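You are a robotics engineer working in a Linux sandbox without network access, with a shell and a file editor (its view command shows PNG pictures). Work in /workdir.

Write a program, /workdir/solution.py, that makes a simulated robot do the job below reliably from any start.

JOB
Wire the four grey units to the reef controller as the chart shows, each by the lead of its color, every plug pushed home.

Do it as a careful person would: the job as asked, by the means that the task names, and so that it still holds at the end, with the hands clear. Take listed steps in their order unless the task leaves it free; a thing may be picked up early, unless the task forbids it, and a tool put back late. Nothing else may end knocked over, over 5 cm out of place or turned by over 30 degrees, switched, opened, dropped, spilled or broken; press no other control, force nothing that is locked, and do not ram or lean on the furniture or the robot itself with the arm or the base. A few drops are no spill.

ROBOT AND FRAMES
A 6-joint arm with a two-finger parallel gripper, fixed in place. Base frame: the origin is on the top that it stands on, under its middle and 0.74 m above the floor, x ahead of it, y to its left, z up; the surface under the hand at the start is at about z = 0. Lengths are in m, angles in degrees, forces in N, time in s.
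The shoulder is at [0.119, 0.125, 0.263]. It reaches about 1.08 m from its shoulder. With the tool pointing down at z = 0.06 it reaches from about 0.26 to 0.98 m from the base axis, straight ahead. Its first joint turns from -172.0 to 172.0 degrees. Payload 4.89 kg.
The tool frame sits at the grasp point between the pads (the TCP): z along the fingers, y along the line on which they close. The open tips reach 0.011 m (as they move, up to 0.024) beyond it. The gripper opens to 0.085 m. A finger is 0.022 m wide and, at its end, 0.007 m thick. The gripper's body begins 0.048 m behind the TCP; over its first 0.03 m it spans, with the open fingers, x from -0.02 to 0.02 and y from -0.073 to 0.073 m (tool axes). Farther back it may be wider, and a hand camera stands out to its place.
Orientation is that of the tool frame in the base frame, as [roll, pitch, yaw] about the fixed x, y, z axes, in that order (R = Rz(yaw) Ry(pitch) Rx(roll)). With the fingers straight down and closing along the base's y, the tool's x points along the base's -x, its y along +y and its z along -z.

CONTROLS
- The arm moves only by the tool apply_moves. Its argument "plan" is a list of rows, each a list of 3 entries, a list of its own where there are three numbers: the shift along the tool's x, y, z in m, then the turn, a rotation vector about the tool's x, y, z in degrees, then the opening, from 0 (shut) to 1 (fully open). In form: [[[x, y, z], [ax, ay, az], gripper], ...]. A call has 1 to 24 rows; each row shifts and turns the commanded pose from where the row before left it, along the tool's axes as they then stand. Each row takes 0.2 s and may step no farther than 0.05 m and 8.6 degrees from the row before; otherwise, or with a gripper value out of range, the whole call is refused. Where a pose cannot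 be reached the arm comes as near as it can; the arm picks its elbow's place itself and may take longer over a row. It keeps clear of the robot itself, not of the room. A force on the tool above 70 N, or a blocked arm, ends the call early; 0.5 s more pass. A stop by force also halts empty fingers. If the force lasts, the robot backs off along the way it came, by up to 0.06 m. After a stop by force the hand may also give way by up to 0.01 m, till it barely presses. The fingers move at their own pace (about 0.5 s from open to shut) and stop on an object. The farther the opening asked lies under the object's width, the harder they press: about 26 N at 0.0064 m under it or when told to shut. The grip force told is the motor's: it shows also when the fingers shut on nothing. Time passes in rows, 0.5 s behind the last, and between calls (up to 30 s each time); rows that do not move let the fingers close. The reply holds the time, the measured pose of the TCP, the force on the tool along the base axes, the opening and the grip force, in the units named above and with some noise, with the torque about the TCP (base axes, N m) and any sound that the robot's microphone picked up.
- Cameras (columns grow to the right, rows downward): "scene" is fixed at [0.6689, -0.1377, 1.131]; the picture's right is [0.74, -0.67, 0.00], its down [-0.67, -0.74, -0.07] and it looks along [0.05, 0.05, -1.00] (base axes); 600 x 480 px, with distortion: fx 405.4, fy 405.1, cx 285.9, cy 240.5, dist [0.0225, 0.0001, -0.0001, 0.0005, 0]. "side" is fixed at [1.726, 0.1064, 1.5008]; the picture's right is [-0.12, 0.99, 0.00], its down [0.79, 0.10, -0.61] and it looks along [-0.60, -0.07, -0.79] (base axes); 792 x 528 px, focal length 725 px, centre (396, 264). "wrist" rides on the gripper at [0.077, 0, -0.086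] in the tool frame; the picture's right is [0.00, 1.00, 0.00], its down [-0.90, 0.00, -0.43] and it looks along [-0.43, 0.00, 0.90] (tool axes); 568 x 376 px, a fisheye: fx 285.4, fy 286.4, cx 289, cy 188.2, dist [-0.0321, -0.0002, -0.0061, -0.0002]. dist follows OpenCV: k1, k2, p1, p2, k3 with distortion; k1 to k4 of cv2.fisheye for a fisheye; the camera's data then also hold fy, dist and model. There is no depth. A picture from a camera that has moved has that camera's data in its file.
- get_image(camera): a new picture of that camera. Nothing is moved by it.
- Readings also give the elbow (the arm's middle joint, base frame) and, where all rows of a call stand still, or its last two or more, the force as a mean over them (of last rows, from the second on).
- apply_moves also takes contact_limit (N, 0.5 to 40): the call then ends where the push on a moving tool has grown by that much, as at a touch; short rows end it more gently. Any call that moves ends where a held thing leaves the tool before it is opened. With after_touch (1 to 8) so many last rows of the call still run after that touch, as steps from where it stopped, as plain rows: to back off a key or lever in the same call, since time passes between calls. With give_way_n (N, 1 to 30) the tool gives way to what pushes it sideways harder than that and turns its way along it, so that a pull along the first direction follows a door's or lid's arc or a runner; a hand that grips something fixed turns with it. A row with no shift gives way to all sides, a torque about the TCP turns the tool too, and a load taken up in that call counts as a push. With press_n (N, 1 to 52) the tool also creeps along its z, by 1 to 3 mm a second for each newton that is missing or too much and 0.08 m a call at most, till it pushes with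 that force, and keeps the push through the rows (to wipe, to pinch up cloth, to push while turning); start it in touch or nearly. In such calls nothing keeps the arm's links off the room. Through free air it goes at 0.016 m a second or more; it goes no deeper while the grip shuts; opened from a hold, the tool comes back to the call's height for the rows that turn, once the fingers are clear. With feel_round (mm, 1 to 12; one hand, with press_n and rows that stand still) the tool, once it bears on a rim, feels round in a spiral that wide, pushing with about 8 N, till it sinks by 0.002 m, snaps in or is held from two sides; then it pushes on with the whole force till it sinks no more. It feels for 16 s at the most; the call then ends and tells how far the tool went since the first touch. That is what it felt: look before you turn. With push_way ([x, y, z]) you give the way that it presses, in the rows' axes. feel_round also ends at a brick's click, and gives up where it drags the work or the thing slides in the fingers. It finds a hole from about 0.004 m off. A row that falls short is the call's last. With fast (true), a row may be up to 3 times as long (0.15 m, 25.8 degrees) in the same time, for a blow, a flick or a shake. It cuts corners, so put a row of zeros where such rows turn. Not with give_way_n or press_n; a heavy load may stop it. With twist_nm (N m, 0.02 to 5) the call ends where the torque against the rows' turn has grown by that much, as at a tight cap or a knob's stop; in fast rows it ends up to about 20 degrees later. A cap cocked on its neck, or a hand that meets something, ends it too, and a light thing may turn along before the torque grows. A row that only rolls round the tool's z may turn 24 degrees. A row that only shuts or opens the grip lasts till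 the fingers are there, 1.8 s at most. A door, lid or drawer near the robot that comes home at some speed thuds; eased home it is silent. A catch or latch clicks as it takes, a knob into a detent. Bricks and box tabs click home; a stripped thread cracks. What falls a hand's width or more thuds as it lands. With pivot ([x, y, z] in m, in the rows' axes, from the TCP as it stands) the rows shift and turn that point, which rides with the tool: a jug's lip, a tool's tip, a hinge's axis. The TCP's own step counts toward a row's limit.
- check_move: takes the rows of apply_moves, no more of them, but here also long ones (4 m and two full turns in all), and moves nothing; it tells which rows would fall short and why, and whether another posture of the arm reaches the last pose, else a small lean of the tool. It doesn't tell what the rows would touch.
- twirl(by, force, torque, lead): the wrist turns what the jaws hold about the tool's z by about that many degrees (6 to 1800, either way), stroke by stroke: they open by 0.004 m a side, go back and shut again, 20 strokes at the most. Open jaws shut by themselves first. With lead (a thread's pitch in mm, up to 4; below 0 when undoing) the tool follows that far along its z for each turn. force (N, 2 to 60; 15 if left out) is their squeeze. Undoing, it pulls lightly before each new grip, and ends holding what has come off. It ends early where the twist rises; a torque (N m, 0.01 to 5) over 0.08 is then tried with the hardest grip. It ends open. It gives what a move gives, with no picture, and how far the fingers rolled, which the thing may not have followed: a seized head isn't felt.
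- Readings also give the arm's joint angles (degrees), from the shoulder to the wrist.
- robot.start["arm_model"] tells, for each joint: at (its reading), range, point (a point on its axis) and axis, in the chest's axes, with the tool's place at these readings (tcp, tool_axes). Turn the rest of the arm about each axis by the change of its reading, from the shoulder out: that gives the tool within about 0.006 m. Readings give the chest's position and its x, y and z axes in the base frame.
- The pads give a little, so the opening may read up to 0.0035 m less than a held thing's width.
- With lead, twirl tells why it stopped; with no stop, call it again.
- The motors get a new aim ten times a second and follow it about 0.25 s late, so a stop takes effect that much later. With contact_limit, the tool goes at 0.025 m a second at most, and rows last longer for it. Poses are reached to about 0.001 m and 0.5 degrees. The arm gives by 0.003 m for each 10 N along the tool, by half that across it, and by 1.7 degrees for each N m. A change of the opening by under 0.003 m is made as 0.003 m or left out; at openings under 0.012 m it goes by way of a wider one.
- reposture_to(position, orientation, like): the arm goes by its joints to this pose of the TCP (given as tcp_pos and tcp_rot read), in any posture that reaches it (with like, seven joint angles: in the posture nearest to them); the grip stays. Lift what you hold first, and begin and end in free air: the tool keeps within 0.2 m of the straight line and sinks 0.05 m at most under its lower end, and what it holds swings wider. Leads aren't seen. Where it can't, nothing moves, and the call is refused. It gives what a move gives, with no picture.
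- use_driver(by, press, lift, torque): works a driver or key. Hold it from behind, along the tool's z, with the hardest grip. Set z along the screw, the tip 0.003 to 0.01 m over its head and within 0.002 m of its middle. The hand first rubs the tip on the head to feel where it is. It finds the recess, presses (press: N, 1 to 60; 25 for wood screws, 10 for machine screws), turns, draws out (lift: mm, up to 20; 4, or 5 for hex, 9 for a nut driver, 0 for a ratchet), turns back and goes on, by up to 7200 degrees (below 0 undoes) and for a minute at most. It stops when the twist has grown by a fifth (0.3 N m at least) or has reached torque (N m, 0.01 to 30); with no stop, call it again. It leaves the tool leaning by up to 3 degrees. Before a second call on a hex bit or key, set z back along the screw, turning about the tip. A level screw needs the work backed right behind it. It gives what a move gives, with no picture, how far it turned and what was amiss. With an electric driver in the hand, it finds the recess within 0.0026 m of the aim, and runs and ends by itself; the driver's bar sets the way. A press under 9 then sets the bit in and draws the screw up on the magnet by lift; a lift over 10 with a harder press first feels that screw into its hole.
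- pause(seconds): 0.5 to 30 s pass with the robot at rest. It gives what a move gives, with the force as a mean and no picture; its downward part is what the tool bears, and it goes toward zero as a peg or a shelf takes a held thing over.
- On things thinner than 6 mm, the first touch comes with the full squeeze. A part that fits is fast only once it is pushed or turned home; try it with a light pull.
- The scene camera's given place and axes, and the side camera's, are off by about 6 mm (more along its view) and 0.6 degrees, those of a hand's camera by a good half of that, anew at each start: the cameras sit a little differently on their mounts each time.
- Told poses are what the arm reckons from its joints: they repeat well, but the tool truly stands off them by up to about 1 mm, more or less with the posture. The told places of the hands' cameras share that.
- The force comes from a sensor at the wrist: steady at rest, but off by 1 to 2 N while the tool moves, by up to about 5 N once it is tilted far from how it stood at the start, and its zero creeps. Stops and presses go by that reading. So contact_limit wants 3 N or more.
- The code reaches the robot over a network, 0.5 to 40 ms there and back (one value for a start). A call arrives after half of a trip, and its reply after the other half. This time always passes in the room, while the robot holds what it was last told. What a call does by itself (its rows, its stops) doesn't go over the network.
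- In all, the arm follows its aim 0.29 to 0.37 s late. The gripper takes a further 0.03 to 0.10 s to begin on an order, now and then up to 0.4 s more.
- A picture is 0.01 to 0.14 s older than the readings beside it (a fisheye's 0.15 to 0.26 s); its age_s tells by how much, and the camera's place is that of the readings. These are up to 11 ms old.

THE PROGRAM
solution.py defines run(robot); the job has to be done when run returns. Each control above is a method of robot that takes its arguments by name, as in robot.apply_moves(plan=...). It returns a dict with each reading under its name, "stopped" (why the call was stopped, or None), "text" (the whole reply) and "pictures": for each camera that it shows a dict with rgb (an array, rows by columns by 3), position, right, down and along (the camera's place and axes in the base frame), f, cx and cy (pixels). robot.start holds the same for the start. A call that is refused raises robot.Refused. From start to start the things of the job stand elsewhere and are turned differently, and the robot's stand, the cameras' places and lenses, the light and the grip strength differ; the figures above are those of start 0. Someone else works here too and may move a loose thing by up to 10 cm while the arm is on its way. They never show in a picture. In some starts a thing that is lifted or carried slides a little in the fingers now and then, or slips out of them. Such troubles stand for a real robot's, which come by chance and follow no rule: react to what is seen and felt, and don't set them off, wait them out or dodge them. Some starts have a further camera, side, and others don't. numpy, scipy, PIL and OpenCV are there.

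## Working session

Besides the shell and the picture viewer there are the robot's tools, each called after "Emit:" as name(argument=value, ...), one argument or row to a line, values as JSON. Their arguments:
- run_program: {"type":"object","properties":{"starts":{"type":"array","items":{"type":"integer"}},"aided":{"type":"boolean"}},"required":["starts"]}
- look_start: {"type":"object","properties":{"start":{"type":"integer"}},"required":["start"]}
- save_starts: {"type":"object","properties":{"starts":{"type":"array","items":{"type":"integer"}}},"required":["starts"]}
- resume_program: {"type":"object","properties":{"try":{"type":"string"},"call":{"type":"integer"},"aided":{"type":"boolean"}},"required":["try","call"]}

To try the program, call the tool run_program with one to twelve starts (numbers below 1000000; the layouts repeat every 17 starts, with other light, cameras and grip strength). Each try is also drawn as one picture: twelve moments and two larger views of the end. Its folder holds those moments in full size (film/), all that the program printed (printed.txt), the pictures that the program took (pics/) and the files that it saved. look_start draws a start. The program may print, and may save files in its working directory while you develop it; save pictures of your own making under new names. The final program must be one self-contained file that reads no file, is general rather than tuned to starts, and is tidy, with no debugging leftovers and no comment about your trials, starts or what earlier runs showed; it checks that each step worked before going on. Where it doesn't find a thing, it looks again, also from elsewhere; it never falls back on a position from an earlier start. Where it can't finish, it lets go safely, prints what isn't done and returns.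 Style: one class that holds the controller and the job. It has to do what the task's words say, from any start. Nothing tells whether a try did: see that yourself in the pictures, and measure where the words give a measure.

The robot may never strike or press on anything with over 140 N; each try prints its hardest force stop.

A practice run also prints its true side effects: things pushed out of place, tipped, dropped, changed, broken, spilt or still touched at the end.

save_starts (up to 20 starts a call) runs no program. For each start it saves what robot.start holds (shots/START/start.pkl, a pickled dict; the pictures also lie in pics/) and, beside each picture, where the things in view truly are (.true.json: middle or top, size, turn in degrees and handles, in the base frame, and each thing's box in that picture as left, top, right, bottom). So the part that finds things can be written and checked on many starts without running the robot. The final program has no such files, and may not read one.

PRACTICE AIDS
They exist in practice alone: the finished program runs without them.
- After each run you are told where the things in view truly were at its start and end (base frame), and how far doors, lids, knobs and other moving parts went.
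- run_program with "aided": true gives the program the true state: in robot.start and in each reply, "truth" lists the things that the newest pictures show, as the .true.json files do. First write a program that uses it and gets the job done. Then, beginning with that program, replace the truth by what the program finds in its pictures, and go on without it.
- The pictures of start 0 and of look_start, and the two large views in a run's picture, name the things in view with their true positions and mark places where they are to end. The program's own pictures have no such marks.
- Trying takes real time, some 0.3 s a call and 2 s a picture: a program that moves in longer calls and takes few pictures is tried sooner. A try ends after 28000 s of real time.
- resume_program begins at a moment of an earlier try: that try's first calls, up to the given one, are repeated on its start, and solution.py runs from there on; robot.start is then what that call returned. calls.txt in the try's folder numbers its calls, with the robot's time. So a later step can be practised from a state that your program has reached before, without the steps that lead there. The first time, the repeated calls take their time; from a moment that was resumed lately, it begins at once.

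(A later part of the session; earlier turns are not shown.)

View /workdir/v/scene_0.png

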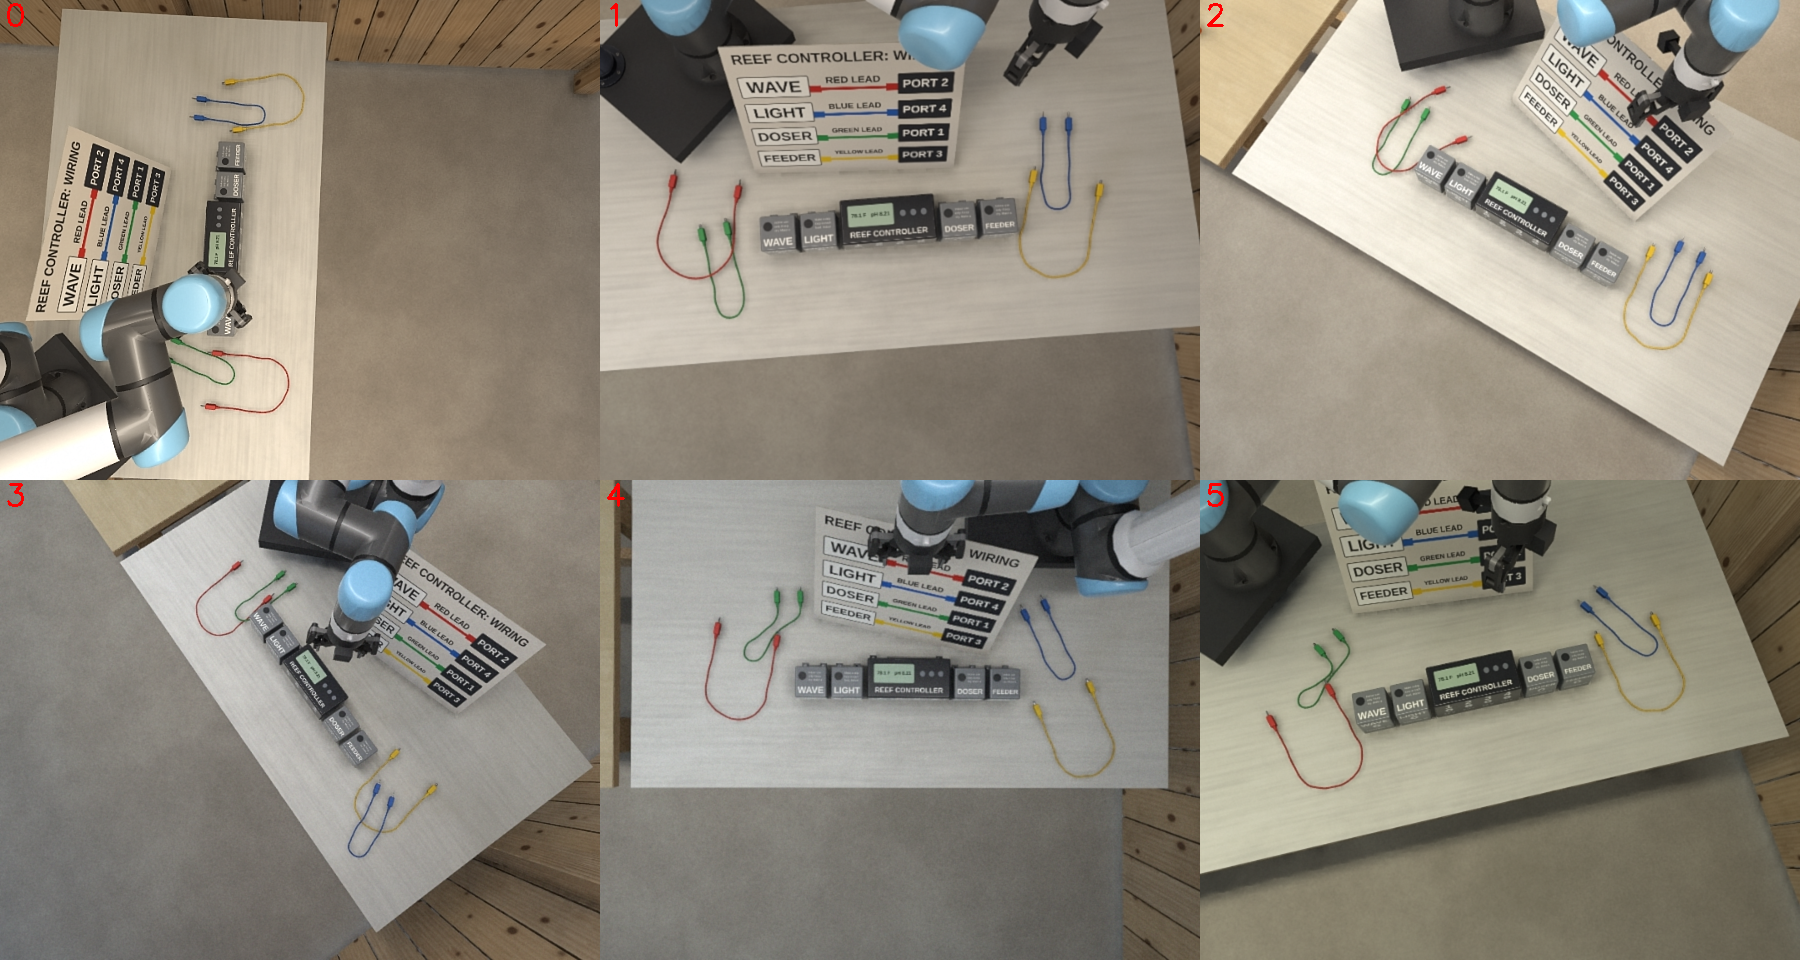

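View /workdir/v/side_0.png

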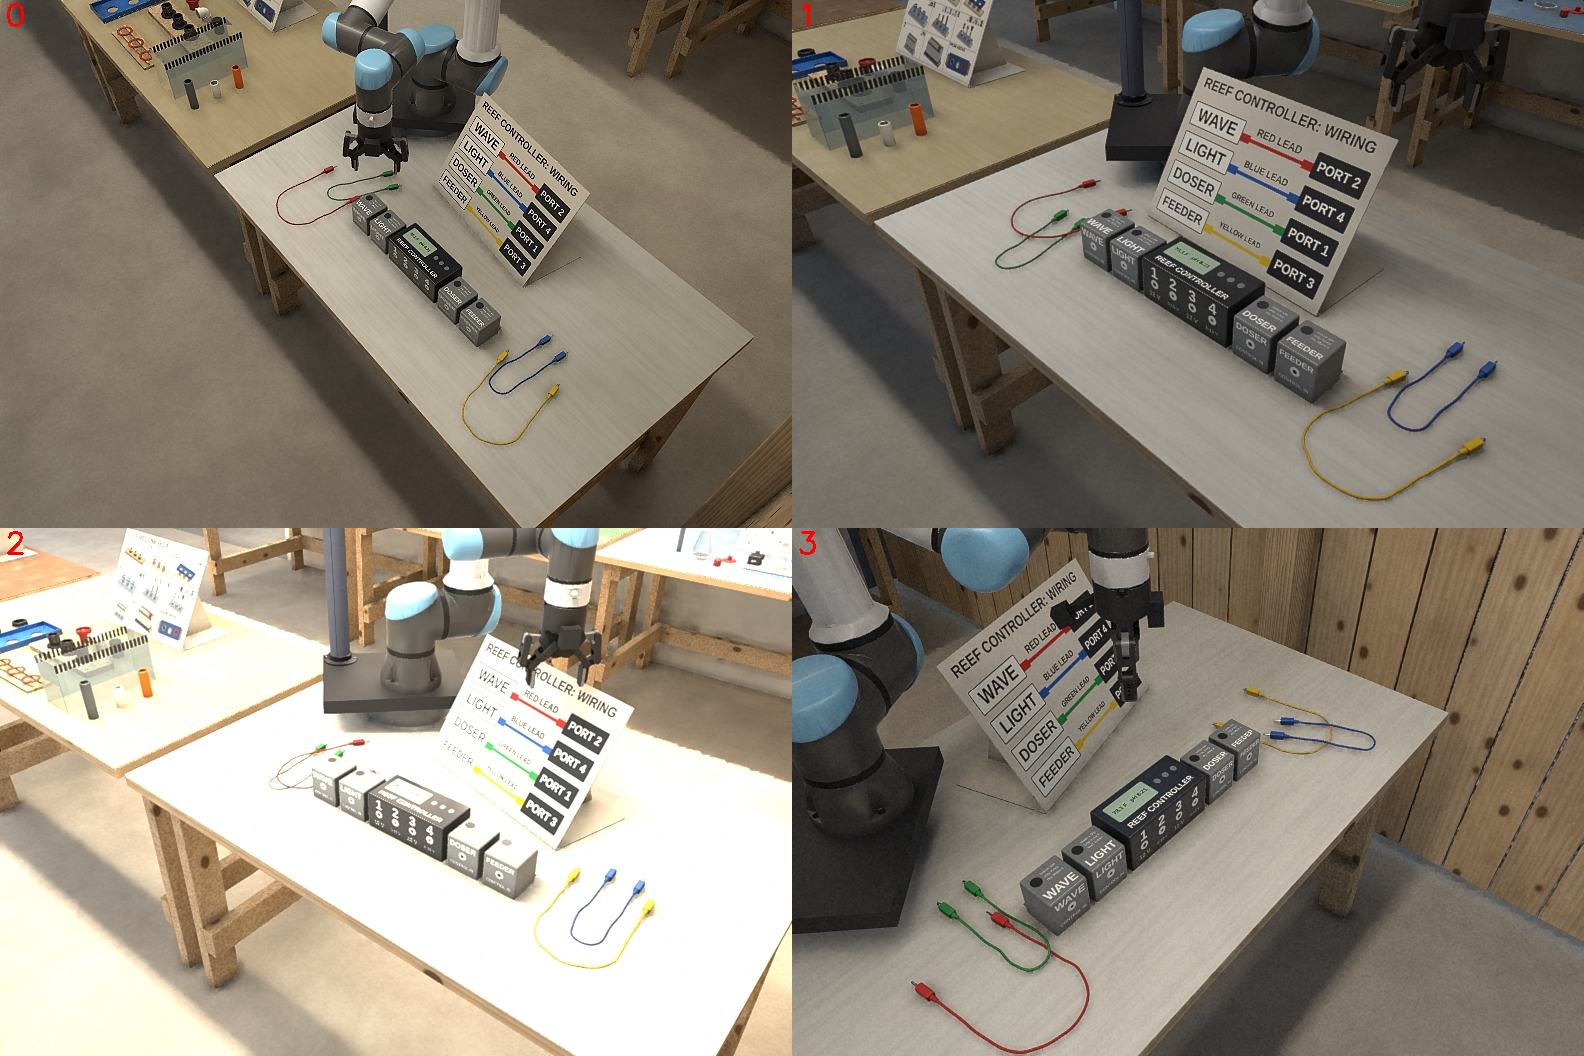

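View /workdir/v/scene_1.png

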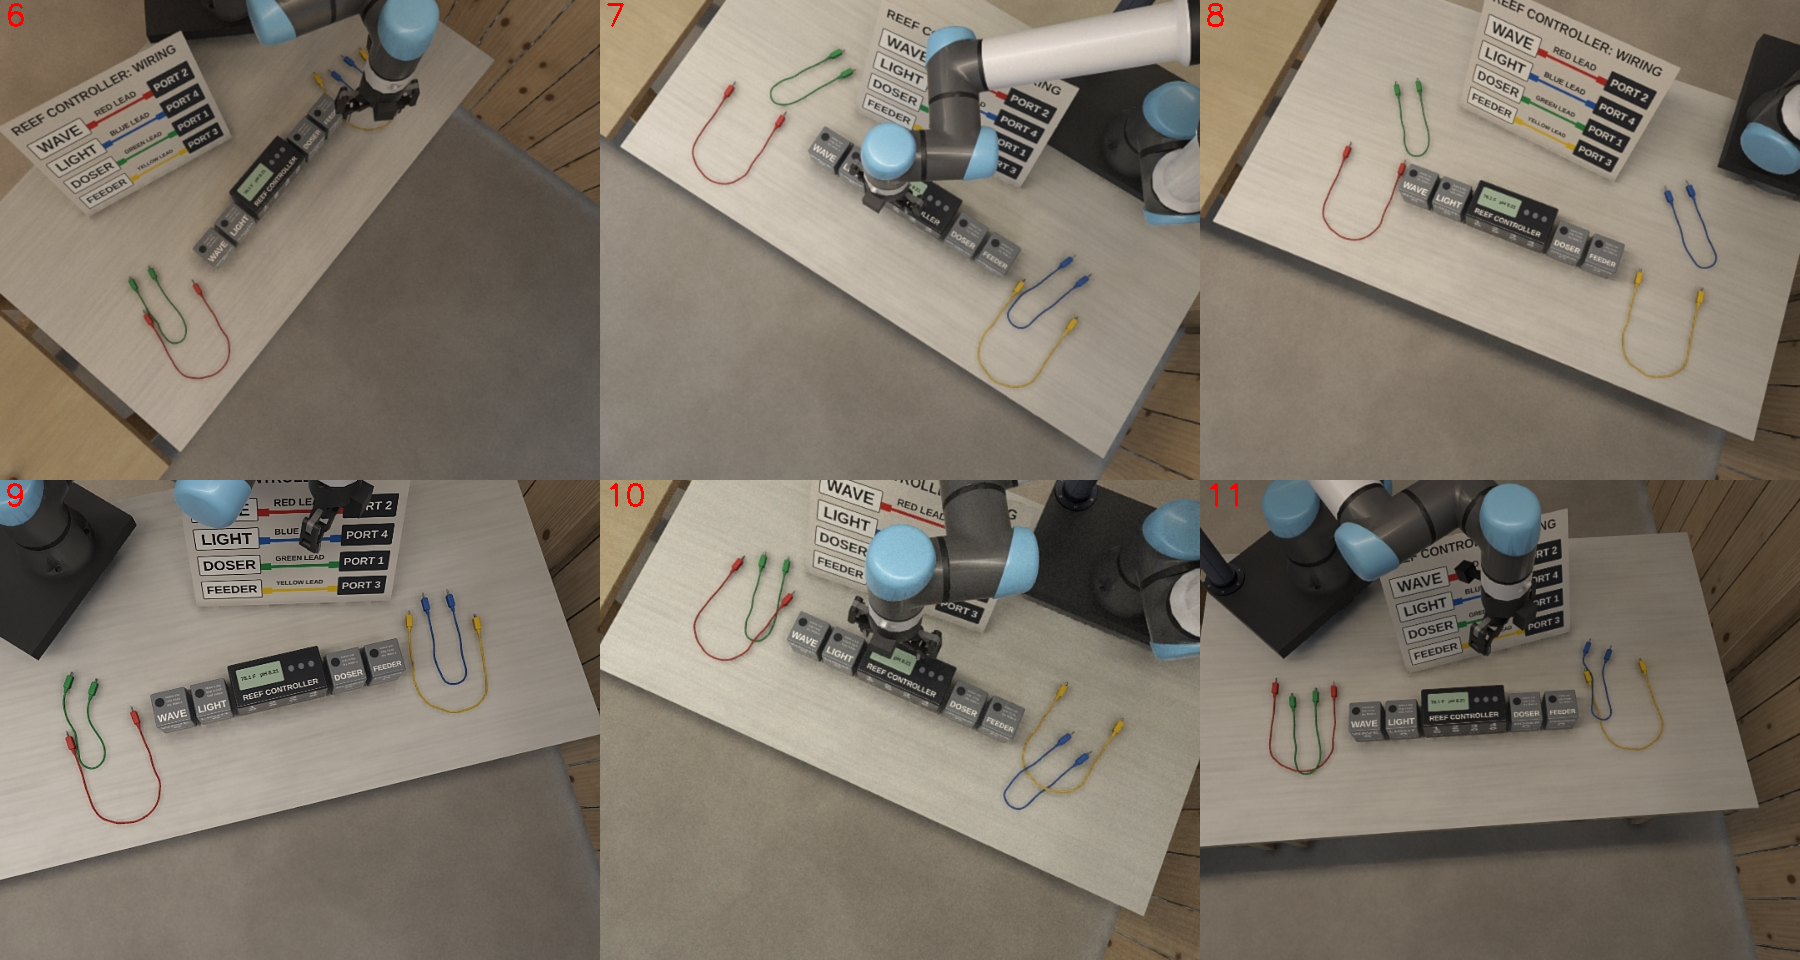

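View /workdir/v/scene_2.png

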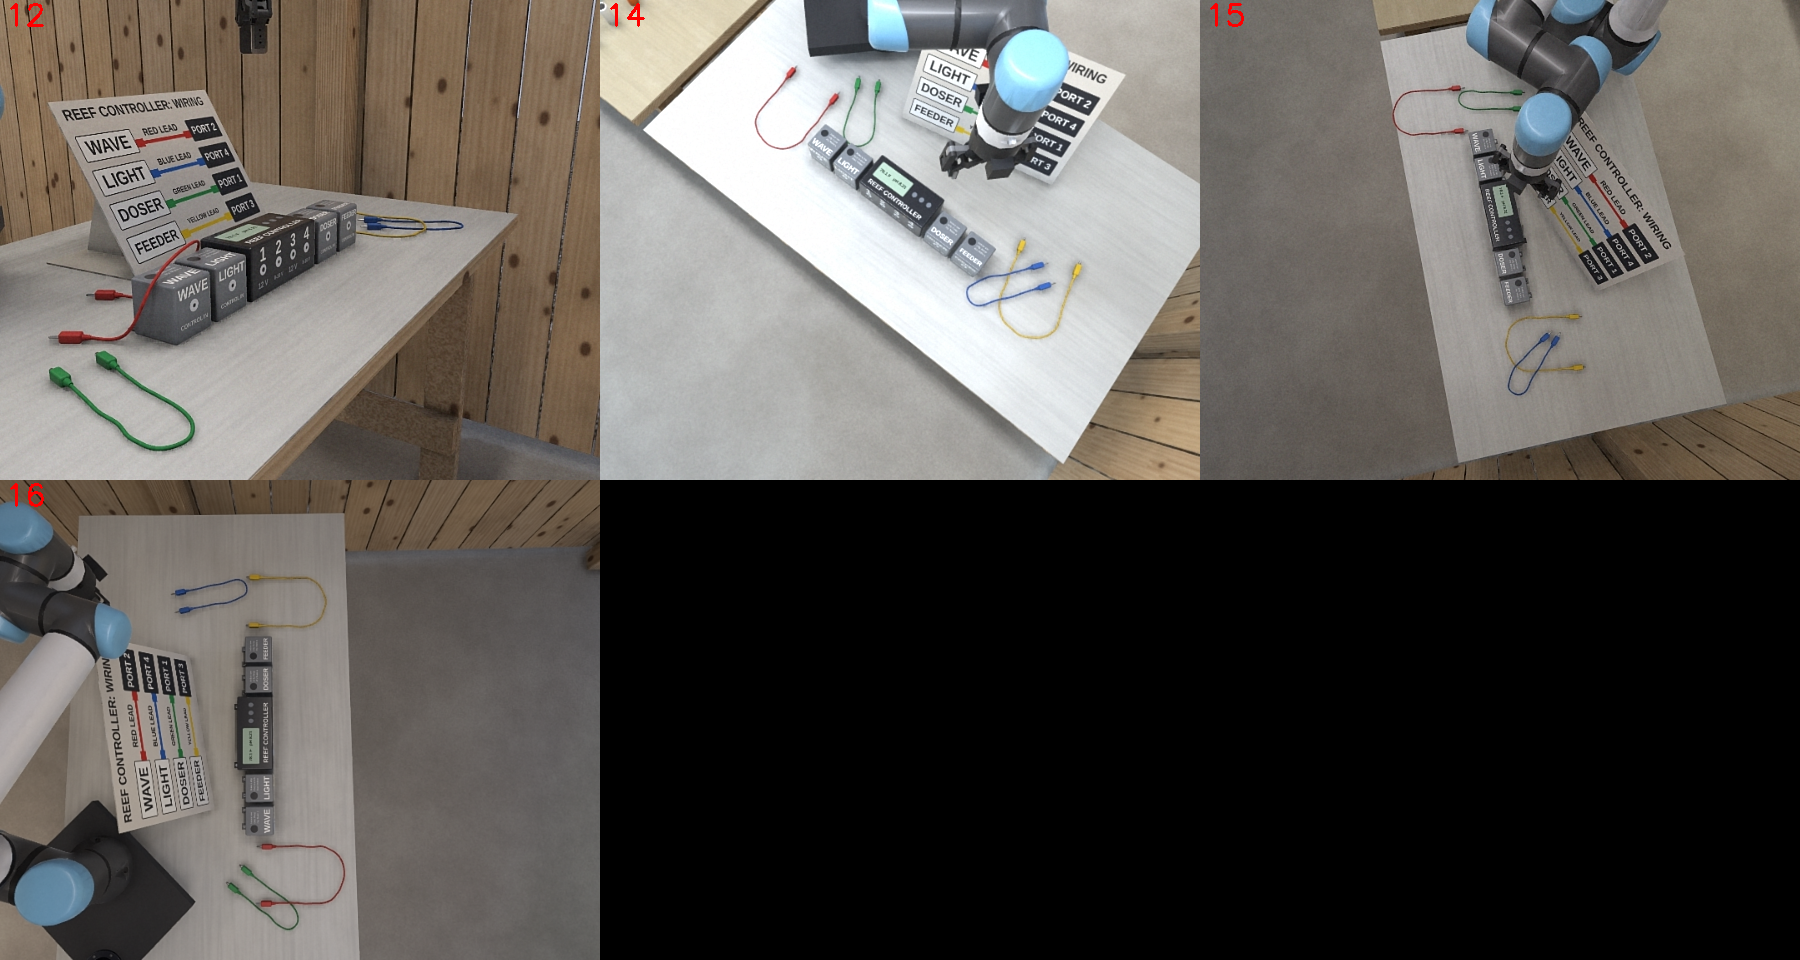

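View /workdir/v/wrist_0.png

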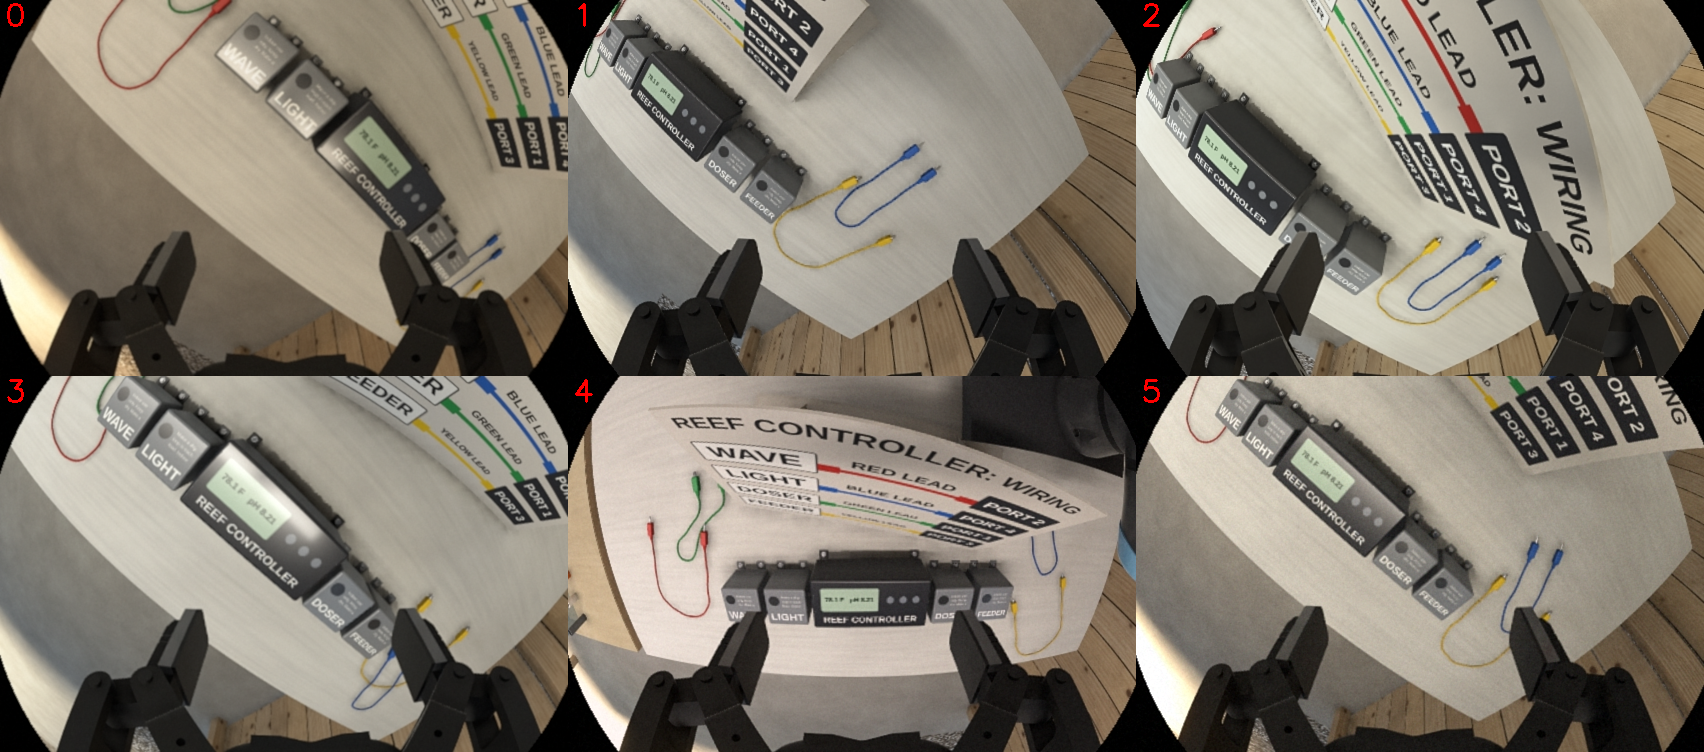

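```bash
cd /workdir; python3 -c "
import json,os,numpy as np
for i in range(17):
    if not os.path.exists(f'shots/{i}/start.pkl'): continue
    th={}
    for c in ['scene','side','wrist']:
        for t in json.load(open(f'shots/{i}/pics/000_{c}.true.json'))['things']:
            th[(t['name'],tuple(t['centre']))]=t
    print(i, ' | '.join(f\"{t['name'][:1]}{t['centre'][0]:.2f},{t['centre'][1]:.2f},{t['centre'][2]*1000:.0f} y{t['yaw']:.0f} t{t['tilt']}\" for t in th.values() if 'lead' not in t['name']), set(t['name'] for t in th.values() if 'lead' not in t['name'] and 'plug' not in t['name']))
"
python3 -c "
import cv2
im=cv2.imread('/workdir/shots/12/pics/000_scene.png')[190:460,30:390]
cv2.imwrite('/workdir/v/a.png',cv2.resize(im,None,fx=3,fy=3,interpolation=cv2.INTER_CUBIC))"
```

```text
0 r0.28,-0.27,7 y41 t90 | r0.39,-0.17,7 y41 t90 | b0.78,0.35,7 y41 t90 | b0.82,0.38,7 y41 t90 | g0.28,-0.10,7 y24 t90 | g0.33,-0.08,7 y24 t90 | y0.84,0.25,7 y57 t90 | y0.92,0.36,7 y57 t90 | w0.41,0.24,133 y38 t0 {'wiring chart'}
1 r0.13,-0.26,7 y31 t90 | r0.25,-0.18,7 y31 t90 | b0.65,0.35,7 y39 t90 | b0.69,0.38,7 y39 t90 | g0.26,-0.30,7 y55 t90 | g0.29,-0.26,7 y55 t90 | y0.71,0.24,7 y28 t90 | y0.83,0.31,7 y28 t90 | w0.35,0.08,133 y42 t0 {'wiring chart'}
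2 r0.18,-0.13,7 y8 t90 | r0.32,-0.12,7 y8 t90 | b0.70,0.31,7 y48 t90 | b0.74,0.35,7 y48 t90 | g0.20,-0.23,7 y48 t90 | g0.24,-0.19,7 y48 t90 | y0.70,0.24,7 y49 t90 | y0.79,0.34,7 y49 t90 | w0.39,0.21,133 y28 t0 {'wiring chart'}
3 r0.18,-0.28,7 y51 t90 | r0.27,-0.17,7 y53 t90 | b0.76,0.23,7 y76 t89 | b0.79,0.27,7 y80 t88 | g0.19,-0.15,7 y49 t90 | g0.22,-0.11,7 y47 t90 | y0.66,0.26,7 y55 t90 | y0.74,0.38,7 y55 t90 | w0.34,0.28,133 y62 t0 {'wiring chart'}
4 r0.29,-0.78,7 y79 t90 | r0.31,-0.65,7 y79 t90 | b0.24,-0.06,7 y117 t90 | b0.22,-0.01,7 y117 t90 | g0.21,-0.65,7 y92 t90 | g0.21,-0.59,7 y92 t90 | y0.47,-0.02,7 y114 t90 | y0.42,0.10,7 y114 t90 | w0.21,-0.33,133 y78 t0 {'wiring chart'}
5 r0.28,-0.25,7 y63 t90 | r0.34,-0.13,7 y63 t90 | b0.72,0.35,7 y77 t90 | b0.73,0.40,7 y77 t90 | g0.27,-0.07,7 y75 t90 | g0.28,-0.01,7 y75 t90 | y0.79,0.29,7 y52 t90 | y0.88,0.40,7 y52 t90 | w0.38,0.26,133 y40 t0 {'wiring chart'}
6 r0.84,-0.28,7 y116 t90 | r0.78,-0.16,7 y116 t90 | b0.25,0.25,7 y134 t90 | b0.22,0.29,7 y134 t90 | g0.75,-0.32,7 y114 t90 | g0.73,-0.27,7 y114 t90 | y0.26,0.20,7 y114 t90 | y0.20,0.33,7 y113 t90 set()
7 r0.41,-0.84,7 y91 t90 | r0.41,-0.70,7 y91 t90 | b0.34,0.02,7 y71 t90 | b0.35,0.07,7 y71 t90 | g0.20,-0.68,7 y61 t90 | g0.23,-0.64,7 y61 t90 | y0.44,-0.04,7 y87 t90 | y0.45,0.10,7 y87 t90 | w0.18,-0.38,133 y97 t0 {'wiring chart'}
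8 r0.96,0.39,7 y-176 t90 | r0.82,0.38,7 y-176 t90 | b0.22,0.21,7 y-143 t90 | b0.17,0.17,7 y-143 t90 | g0.92,0.19,7 y-148 t90 | g0.88,0.16,7 y-148 t90 | y0.22,0.42,7 y-176 t90 | y0.08,0.41,7 y-176 t90 | w0.54,0.10,133 y173 t0 {'wiring chart'}
9 r0.28,-0.32,7 y54 t90 | r0.36,-0.21,7 y54 t90 | b0.75,0.33,7 y43 t90 | b0.79,0.36,7 y44 t90 | g0.20,-0.22,7 y16 t90 | g0.25,-0.20,7 y16 t90 | y0.74,0.27,7 y32 t90 | y0.87,0.34,7 y41 t90 | w0.46,0.26,133 y34 t0 {'wiring chart'}
10 r0.32,-0.79,7 y79 t90 | r0.35,-0.65,7 y77 t88 | b0.39,0.03,7 y62 t90 | b0.41,0.07,7 y62 t90 | g0.29,-0.74,7 y103 t90 | g0.28,-0.69,7 y103 t90 | y0.29,-0.02,7 y80 t90 | y0.32,0.12,7 y80 t90 | w0.16,-0.44,133 y94 t0 {'wiring chart'}
11 r0.15,-0.27,7 y44 t90 | r0.26,-0.19,7 y48 t90 | b0.65,0.31,7 y20 t90 | b0.70,0.33,7 y19 t90 | g0.21,-0.27,7 y52 t90 | g0.24,-0.23,7 y47 t90 | y0.70,0.24,7 y53 t90 | y0.78,0.35,7 y53 t90 | w0.39,0.19,133 y58 t0 {'wiring chart'}
12 r0.27,-0.20,7 y75 t90 | r0.31,-0.06,7 y75 t90 | b0.82,0.20,7 y76 t90 | b0.83,0.25,7 y75 t90 | g0.27,-0.30,7 y31 t90 | g0.31,-0.27,7 y31 t90 | y0.71,0.23,7 y50 t90 | y0.80,0.34,7 y50 t90 | w0.42,0.22,133 y49 t0 {'wiring chart'}
14 r0.14,-0.27,7 y49 t90 | r0.24,-0.17,7 y49 t90 | b0.74,0.28,7 y9 t88 | b0.79,0.28,7 y10 t90 | g0.20,-0.10,7 y73 t90 | g0.21,-0.05,7 y73 t90 | y0.69,0.24,7 y57 t90 | y0.76,0.36,7 y58 t90 | w0.34,0.23,133 y56 t0 {'wiring chart'}
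15 r0.27,-0.23,7 y38 t90 | r0.38,-0.14,7 y38 t90 | b0.76,0.40,7 y75 t90 | b0.75,0.43,7 y89 t89 | g0.18,-0.06,7 y31 t90 | g0.22,-0.04,7 y31 t90 | y0.67,0.44,7 y35 t90 | y0.78,0.52,7 y40 t90 | w0.40,0.31,133 y65 t0 {'wiring chart'}
16 r0.25,-0.35,7 y45 t88 | r0.35,-0.25,7 y44 t90 | b0.65,0.36,7 y58 t90 | b0.68,0.41,7 y58 t90 | g0.22,-0.27,7 y7 t90 | g0.27,-0.26,7 y7 t90 | y0.75,0.19,7 y44 t90 | y0.85,0.29,7 y44 t90 | w0.37,0.14,133 y55 t0 {'wiring chart'}
```

View /workdir/v/a.png

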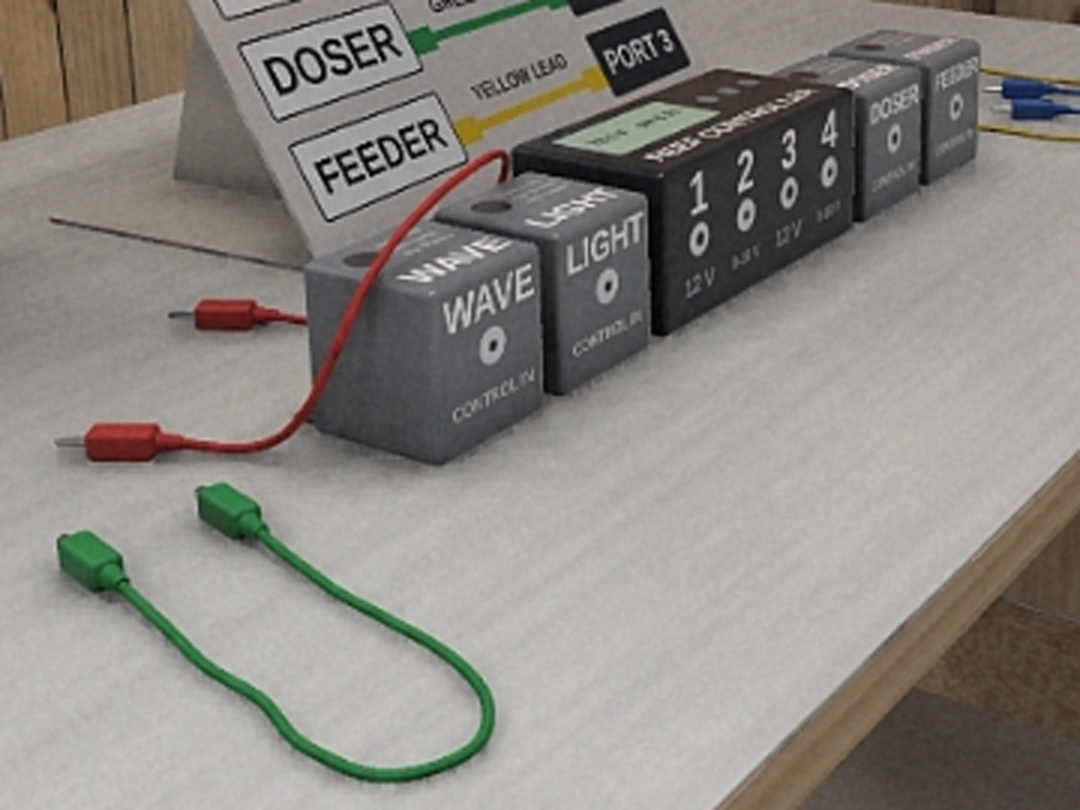

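```bash
cd /workdir; cat > lib.py <<'EOF'
import numpy as np, cv2, pickle, json, os
from scipy.spatial.transform import Rotation as Rot
IDS=[0,1,2,3,4,5,6,7,8,9,10,11,12,14,15,16]
def start(i): return pickle.load(open(f'/workdir/shots/{i}/start.pkl','rb'))
def truth(i):
    th={}
    for c in ['scene','side','wrist']:
        f=f'/workdir/shots/{i}/pics/000_{c}.true.json'
        if os.path.exists(f):
            for t in json.load(open(f))['things']: th[(t['name'],tuple(t['centre']))]=t
    return list(th.values())
def loadpic(path):
    p=json.load(open(path[:-4]+'.json')); p['rgb']=cv2.imread(path)[:,:,::-1].copy(); return p
class Cam:
    def __init__(s,p):
        s.rgb=p['rgb']; s.pos=np.array(p['position'],float)
        R=np.array([p['right'],p['down'],p['along']],float).T
        u,_,vt=np.linalg.svd(R); s.R=u@vt
        s.f=np.array([p['f'],p.get('fy',p['f'])]); s.c=np.array([p['cx'],p['cy']])
        s.model=p.get('model'); s.d=np.array(p.get('dist',np.zeros(5)),float)
    def project(s,P):
        q=(np.asarray(P,float)-s.pos)@s.R
        if s.model=='fisheye':
            r=np.hypot(q[...,0],q[...,1])+1e-12; t=np.arctan2(r,q[...,2]); t=np.minimum(t,1.4); t2=t*t
            k=s.d; g=t*(1+t2*(k[0]+t2*(k[1]+t2*(k[2]+t2*k[3]))))/r
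            xy=q[...,:2]*g[...,None]
        else:
            z=np.maximum(q[...,2],1e-3); x=q[...,0]/z; y=q[...,1]/z; r2=x*x+y*y; k=s.d
            g=1+r2*(k[0]+r2*(k[1]+r2*k[4]))
            xy=np.stack([x*g+2*k[2]*x*y+k[3]*(r2+2*x*x),y*g+k[2]*(r2+2*y*y)+2*k[3]*x*y],-1)
        return xy*s.f+s.c
    def sample(s,P):
        uv=s.project(P).astype(np.float32)
        return cv2.remap(s.rgb,uv[...,0],uv[...,1],cv2.INTER_LINEAR)
EOF
python3 -c "
from lib import *
for i in [0,4,8]:
    print(start(i)['arm_model'])
ims=[]
for i in [2,1,6,8]:
    c=Cam(start(i)['pictures']['side']); u,v=c.project([0.03,0,0.1]).astype(int)
    im=cv2.getRectSubPix(c.rgb,(260,220),(float(u),float(v))); ims.append(cv2.resize(im,None,fx=2,fy=2))
cv2.imwrite('v/a.png',np.vstack([np.hstack(ims[:2]),np.hstack(ims[2:])])[:,:,::-1])
"

```

```text
{'at': [-25.46, 2.2, 0.0, 108.45, 110.67, 90.01, -25.46], 'range': [[-170.0, 170.0], [-95.0, 112.0], [0.0, 0.0], [2.0, 164.0], [-66.0, 273.0], [-170.0, 170.0], [-175.0, 175.0]], 'point': [[0.06, 0.0, 0.0], [0.1193, 0.1246, 0.0], [0.1193, 0.1246, 0.0], [0.0777, -0.0007, 0.4247], [0.4089, -0.1584, 0.2865], [0.4635, -0.0437, 0.2865], [0.5538, -0.0868, 0.1865]], 'axis': [[0.0, 0.0, 1.0], [0.4299, 0.9029, 0.0], [0.0, 0.0, 0.0], [0.4299, 0.9029, 0.0], [-0.4299, -0.9029, 0.0], [-0.9029, 0.43, -0.0004], [0.0003, -0.0003, -1.0]], 'slides': [False, False, False, False, False, False, False], 'tcp': [0.5539, -0.0868, 0.0445], 'tool_axes': [[-1.0, 0.0001, -0.0003], [0.0001, 1.0, -0.0003], [0.0003, -0.0003, -1.0]]}
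{'at': [-83.48, -14.66, 0.0, 114.26, 99.62, 90.01, -83.48], 'range': [[-170.0, 170.0], [-95.0, 112.0], [0.0, 0.0], [2.0, 164.0], [-66.0, 273.0], [-170.0, 170.0], [-175.0, 175.0]], 'point': [[0.06, 0.0, 0.0], [0.1971, 0.0157, 0.0], [0.1971, 0.0157, 0.0], [0.0547, 0.1077, 0.4112], [0.0986, -0.2763, 0.3458], [0.2248, -0.2619, 0.3458], [0.2362, -0.3613, 0.2458]], 'axis': [[0.0, 0.0, 1.0], [0.9935, 0.1136, 0.0], [0.0, 0.0, 0.0], [0.9935, 0.1136, 0.0], [-0.9935, -0.1136, 0.0], [-0.1136, 0.9935, -0.0002], [-0.0002, -0.0003, -1.0]], 'slides': [False, False, False, False, False, False, False], 'tcp': [0.2361, -0.3613, 0.1038], 'tool_axes': [[-1.0, 0.0, 0.0002], [0.0, 1.0, -0.0003], [-0.0002, -0.0003, -1.0]]}
{'at': [-21.53, -4.63, 0.0, 107.86, 103.26, 89.99, -21.47], 'range': [[-170.0, 170.0], [-95.0, 112.0], [0.0, 0.0], [2.0, 164.0], [-66.0, 273.0], [-170.0, 170.0], [-175.0, 175.0]], 'point': [[0.06, 0.0, 0.0], [0.1106, 0.1284, 0.0], [0.1106, 0.1284, 0.0], [0.0306, 0.0191, 0.4236], [0.3856, -0.121, 0.3339], [0.4322, -0.0028, 0.3339], [0.5253, -0.0395, 0.234]], 'axis': [[0.0, 0.0, 1.0], [0.367, 0.9302, 0.0], [0.0, 0.0, 0.0], [0.367, 0.9302, 0.0], [-0.367, -0.9302, 0.0], [-0.9302, 0.367, -0.0005], [0.0005, 0.0, -1.0]], 'slides': [False, False, False, False, False, False, False], 'tcp': [0.5254, -0.0395, 0.0919], 'tool_axes': [[-1.0, 0.0011, -0.0005], [0.0011, 1.0, 0.0], [0.0005, 0.0, -1.0]]}
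```

View /workdir/v/a.png

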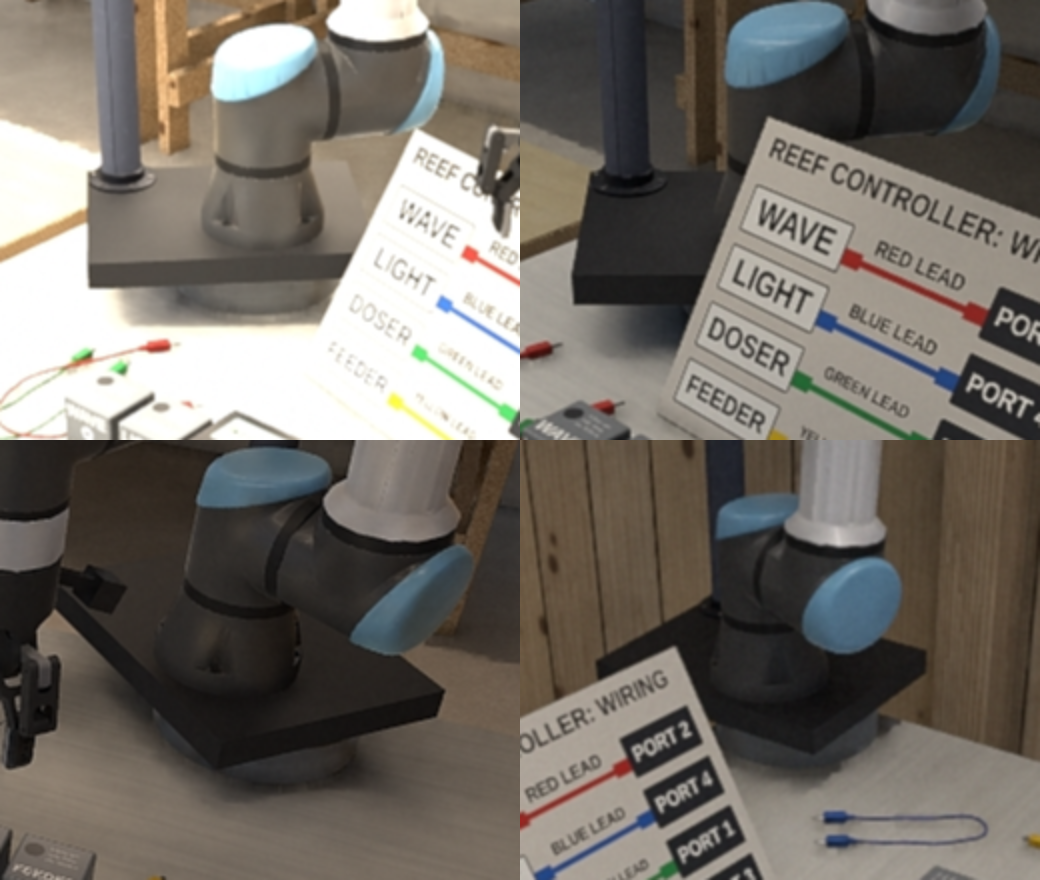

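```bash
cd /workdir; cat >> lib.py <<'EOF'
    def rays(s,uv):
        xy=(np.asarray(uv,float)-s.c)/s.f
        if s.model=='fisheye':
            rd=np.linalg.norm(xy,axis=-1)+1e-12; t=rd.copy(); k=s.d
            for _ in range(12):
                t2=t*t; t=np.minimum(rd/(1+t2*(k[0]+t2*(k[1]+t2*(k[2]+t2*k[3])))),1.4)
            q=np.concatenate([xy*(np.sin(t)/rd)[...,None],np.cos(t)[...,None]],-1)
        else:
            u=cv2.undistortPoints(xy.reshape(-1,1,2),np.eye(3),s.d).reshape(xy.shape)
            q=np.concatenate([u,np.ones(u.shape[:-1]+(1,))],-1); q/=np.linalg.norm(q,axis=-1,keepdims=True)
        return q@s.R.T
    def on_z(s,uv,z):
        d=s.rays(uv); return s.pos+d*((z-s.pos[2])/d[...,2])[...,None]
EOF
python3 -c "
from lib import *
np.set_printoptions(precision=3,suppress=True)
c=Cam(start(1)['pictures']['scene'])
print(c.on_z([[161,252],[416,233]],0.062))
print(c.on_z([[80,162],[0,85]],0.1))
c=Cam(start(2)['pictures']['scene'])
print(c.on_z([[198,65],[341,33]],0.1))
c=Cam(start(16)['pictures']['scene'])
print(c.on_z([[97,321],[194,421]],0.1))
"

```

```text
[[ 0.387 -0.232  0.062]
 [ 0.749  0.129  0.062]]
[[ 0.156 -0.202  0.1  ]
 [-0.072 -0.191  0.1  ]]
[[ 0.141 -0.232  0.1  ]
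 [ 0.143  0.11   0.1  ]]
[[ 0.148  0.111  0.1  ]
 [ 0.15  -0.221  0.1  ]]
```

```bash
cd /workdir; cat > base.py <<'EOF'
import numpy as np, cv2, pickle
from scipy.spatial.transform import Rotation as Rot
np.set_printoptions(precision=4,suppress=True,linewidth=200)
def tool(heading,pitch=0,roll=0):
    h=np.radians(heading); x=np.array([np.cos(h),np.sin(h),0]); z=np.array([0,0,-1.])
    R=np.stack([x,np.cross(z,x),z],1)
    return R@Rot.from_euler('XY',[roll,pitch],degrees=True).as_matrix()
class B:
    def __init__(s,robot):
        s.r=robot; s.take(robot.start); s.g=s.last['gripper_width']/0.085; s.g=min(s.g,1); s.pics=[]
        s.cp,s.cR=s.p.copy(),s.R.copy()
    def take(s,o):
        s.last=o; s.p=np.array(o['tcp_pos']); s.R=Rot.from_euler('xyz',o['tcp_rot'],degrees=True).as_matrix(); return o
    def go(s,p,R=None,g=None,step=0.04,hold=2,**kw):
        R=s.cR if R is None else R; p=np.array(p,float)
        if g is not None: s.g=g
        p0,R0=s.cp,s.cR
        rv=Rot.from_matrix(R0.T@R).as_rotvec()
        n=int(max(1,np.ceil(np.linalg.norm(p-p0)/step),np.ceil(np.degrees(np.linalg.norm(rv))/8)))
        rows=[]
        for i in range(n):
            Ri=R0@Rot.from_rotvec(rv*i/n).as_matrix()
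            rows.append([(Ri.T@(p-p0)/n).tolist(),np.degrees(rv/n).tolist(),s.g])
        rows+=[[[0,0,0],[0,0,0],s.g]]*hold
        for k in range(0,len(rows),24):
            o=s.take(s.r.apply_moves(plan=rows[k:k+24],**kw))
            if o['stopped']: break
        s.cp,s.cR=p,R
        print('go',p,'err',(s.p-p)*1000,np.degrees(Rot.from_matrix(R.T@s.R).as_rotvec()),o['stopped'],o['contact_force'],o['gripper_width'],o['joint angles'],o['clock'],list(o['pictures']))
        if o['stopped']: s.cp,s.cR=s.p.copy(),s.R.copy()
        return o
    def pic(s,c='wrist'):
        o=s.r.get_image(camera=c); s.pics.append((c,o['pictures'][c],s.p,s.R)); return o
EOF
cat base.py > solution.py; cat >> solution.py <<'EOF'
def run(robot):
    b=B(robot)
    C=np.array([0.568,-0.051,0]); e=np.array([.7071,.7071,0]); n=np.array([.7071,-.7071,0]); Z=np.array([0,0,1.])
    o=b.go(C+0.1*n+0.35*Z,tool(135))
    print(o['text']); o=b.pic(); print(o['text'], [k for k in o])
    for sx in [0.2,0.1,0,-0.1,-0.2]:
        b.go(C+sx*e+0.13*n+0.09*Z,tool(135,55)); b.pic()
    for sx in [-0.17,0,0.17]:
        b.go(C+sx*e+0.07*n+0.06*Z,tool(135,50)); b.pic()
    for sx in [0.17,0,-0.17]:
        b.go(C+sx*e+0.0*n+0.15*Z,tool(135,25)); b.pic()
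    b.go([0.30,-0.27,0.15],tool(135,20)); b.pic()
    b.go([0.29,-0.26,0.07],tool(145),g=0.4); b.pic()
    b.go([0.29,-0.26,0.07],tool(145),g=0.0); b.pic()
    b.pic('scene'); b.pic('side')
    print(robot.check_move(plan=[[[0.2,0,0],[0,0,0],0]])['text'])
    pickle.dump(b.pics,open('pics1.pkl','wb'))
EOF
```

```text
(no output)
```

Emit:
run_program(
  starts=[1],
  aided=true,
)

```text
start 1: the program ran to its end; ended at 29 s after 33 calls; force stops 0; side effects: rc chart is still touched; picture: runs/002_start1/film.png
truly, at the start (base frame, m): red control lead middle [0.261, -0.325, 0.004]; red plug middle [0.134, -0.256, 0.007], turned 31.0 degrees; red plug middle [0.253, -0.183, 0.007], turned 31.0 degrees; blue control lead middle [0.739, 0.282, 0.003]; blue plug middle [0.648, 0.349, 0.007], turned 39.0 degrees; blue plug middle [0.69, 0.384, 0.007], turned 39.0 degrees; green control lead middle [0.363, -0.341, 0.003]; green plug middle [0.26, -0.301, 0.007], turned 55.0 degrees; green plug middle [0.291, -0.257, 0.007], turned 55.0 degrees; yellow control lead middle [0.827, 0.168, 0.003]; yellow plug middle [0.706, 0.244, 0.007], turned 28.0 degrees; yellow plug middle [0.829, 0.311, 0.007], turned 28.0 degrees; wiring chart middle [0.346, 0.081, 0.133], turned 42.0 degrees
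truly, at the end (base frame, m): red control lead middle [0.261, -0.325, 0.004]; red plug middle [0.134, -0.256, 0.007], turned 31.0 degrees; red plug middle [0.253, -0.183, 0.007], turned 31.0 degrees; blue control lead middle [0.739, 0.282, 0.003]; blue plug middle [0.648, 0.349, 0.007], turned 39.0 degrees; blue plug middle [0.69, 0.384, 0.007], turned 39.0 degrees; green control lead middle [0.363, -0.341, 0.003]; green plug middle [0.26, -0.301, 0.007], turned 55.0 degrees; green plug middle [0.291, -0.257, 0.007], turned 55.0 degrees; yellow control lead middle [0.827, 0.168, 0.003]; yellow plug middle [0.706, 0.244, 0.007], turned 28.0 degrees; yellow plug middle [0.829, 0.311, 0.007], turned 28.0 degrees; wiring chart middle [0.361, 0.041, 0.133], turned 52.0 degrees
[0.0, 0.0, 1.0]]
taken ['stopped', 'text', 'taken', 'truth', 'pictures']
go [ 0.8013 -0.0015  0.09  ] err [-4.043 -7.597 16.2  ] [ 0.1603 -3.5    -0.1197] stopped in row 10: the arm was blocked (upper arm on something outside); the commanded pose is now the measured one [0.6, -0.3, 0.9] 0.0851 [-18.0, 77.7, 0.0, 15.6, 44.9, 69.3, 17.4] 5.7 []
go [ 0.7306 -0.0722  0.09  ] err [-0.633 -0.387  0.1  ] [ 0. -0.  0.] None [1.4, -0.6, 1.4] 0.0851 [-23.9, 67.4, 0.0, 40.0, 54.3, 72.8, 12.5] 7.3 []
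go [ 0.6599 -0.1429  0.09  ] err [-0.323  0.223 -0.4  ] [ 0. -0.  0.] None [1.4, -0.2, 1.4] 0.0851 [-30.7, 59.8, 0.0, 55.4, 61.1, 78.3, 8.3] 9.0 []
go [ 0.5892 -0.2136  0.09  ] err [-0.213  0.633  0.3  ] [ 0. -0.  0.] None [1.4, -0.7, 1.1] 0.0851 [-38.0, 54.9, 0.0, 65.2, 65.3, 84.3, 4.0] 10.6 []
go [ 0.5185 -0.2843  0.09  ] err [-0.003  0.243 -0.2  ] [ 0. -0.  0.] None [1.5, -0.5, 1.5] 0.0851 [-45.9, 52.1, 0.0, 71.0, 68.1, 90.7, -0.5] 12.3 []
go [ 0.4973 -0.2207  0.06  ] err [0.01  0.604 0.3  ] [-0.1233  0.1001 -0.064 ] None [0.6, -1.0, 1.3] 0.0851 [-43.3, 45.7, 0.0, 87.4, 83.0, 88.6, 1.0] 13.7 []
go [ 0.6175 -0.1005  0.06  ] err [-0.397  0.697 -0.1  ] [-0.1233  0.1001 -0.064 ] None [0.9, -0.7, 1.2] 0.0851 [-29.2, 51.8, 0.0, 75.0, 77.9, 77.9, 10.2] 15.8 []
go [0.7377 0.0197 0.06  ] err [-0.104  0.59   0.1  ] [-0.1233  0.1001 -0.064 ] None [0.6, -0.8, 1.2] 0.0851 [-17.3, 63.6, 0.0, 51.2, 68.2, 69.0, 18.6] 17.8 []
go [0.6882 0.0692 0.15  ] err [-0.607  0.193 -0.2  ] [ 0.0156 -0.0998  0.1814] None [0.4, -0.5, 0.3] 0.0851 [-11.3, 36.9, 0.0, 83.4, 99.2, 76.5, 31.4] 19.7 []
go [ 0.568 -0.051  0.15 ] err [ 0.2  0.4 -0.1] [ 0.0156 -0.0998  0.1814] None [0.2, -0.3, 0.3] 0.0851 [-25.0, 24.5, 0.0, 103.3, 104.2, 81.7, 18.5] 21.8 []
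go [ 0.4478 -0.1712  0.15  ] err [ 0.307 -0.093 -0.1  ] [ 0.0156 -0.0998  0.1814] None [0.1, -0.4, 0.4] 0.0851 [-42.8, 16.2, 0.0, 115.3, 106.6, 89.1, 2.2] 23.8 []
go [ 0.3  -0.27  0.15] err [0.1 0.4 0.6] [ 0.0659 -0.0999  0.0941] None [0.4, 0.0, -0.2] 0.0851 [-65.3, 6.5, 0.0, 128.0, 115.8, 96.8, -19.1] 25.9 []
go [ 0.29 -0.26  0.07] err [-0.2  0.2  0.2] [ 0.1002  0.1999 -0.1002] None [0.3, 0.3, -0.1] 0.034 [-71.1, 11.3, 0.0, 148.2, 159.5, 90.2, -36.2] 27.5 []
go [ 0.29 -0.26  0.07] err [-0.2  0.2  0.2] [ 0.1002  0.1999 -0.1002] None [0.2, 0.0, 0.5] 0.0 [-71.1, 11.4, 0.0, 148.2, 159.5, 90.2, -36.2] 29.2 []
would fall short: row 1 (row 1: the arm would meet the robot's body; short by 0.124 m and 0.0 degrees; no clear posture reaches the last pose from here)
```

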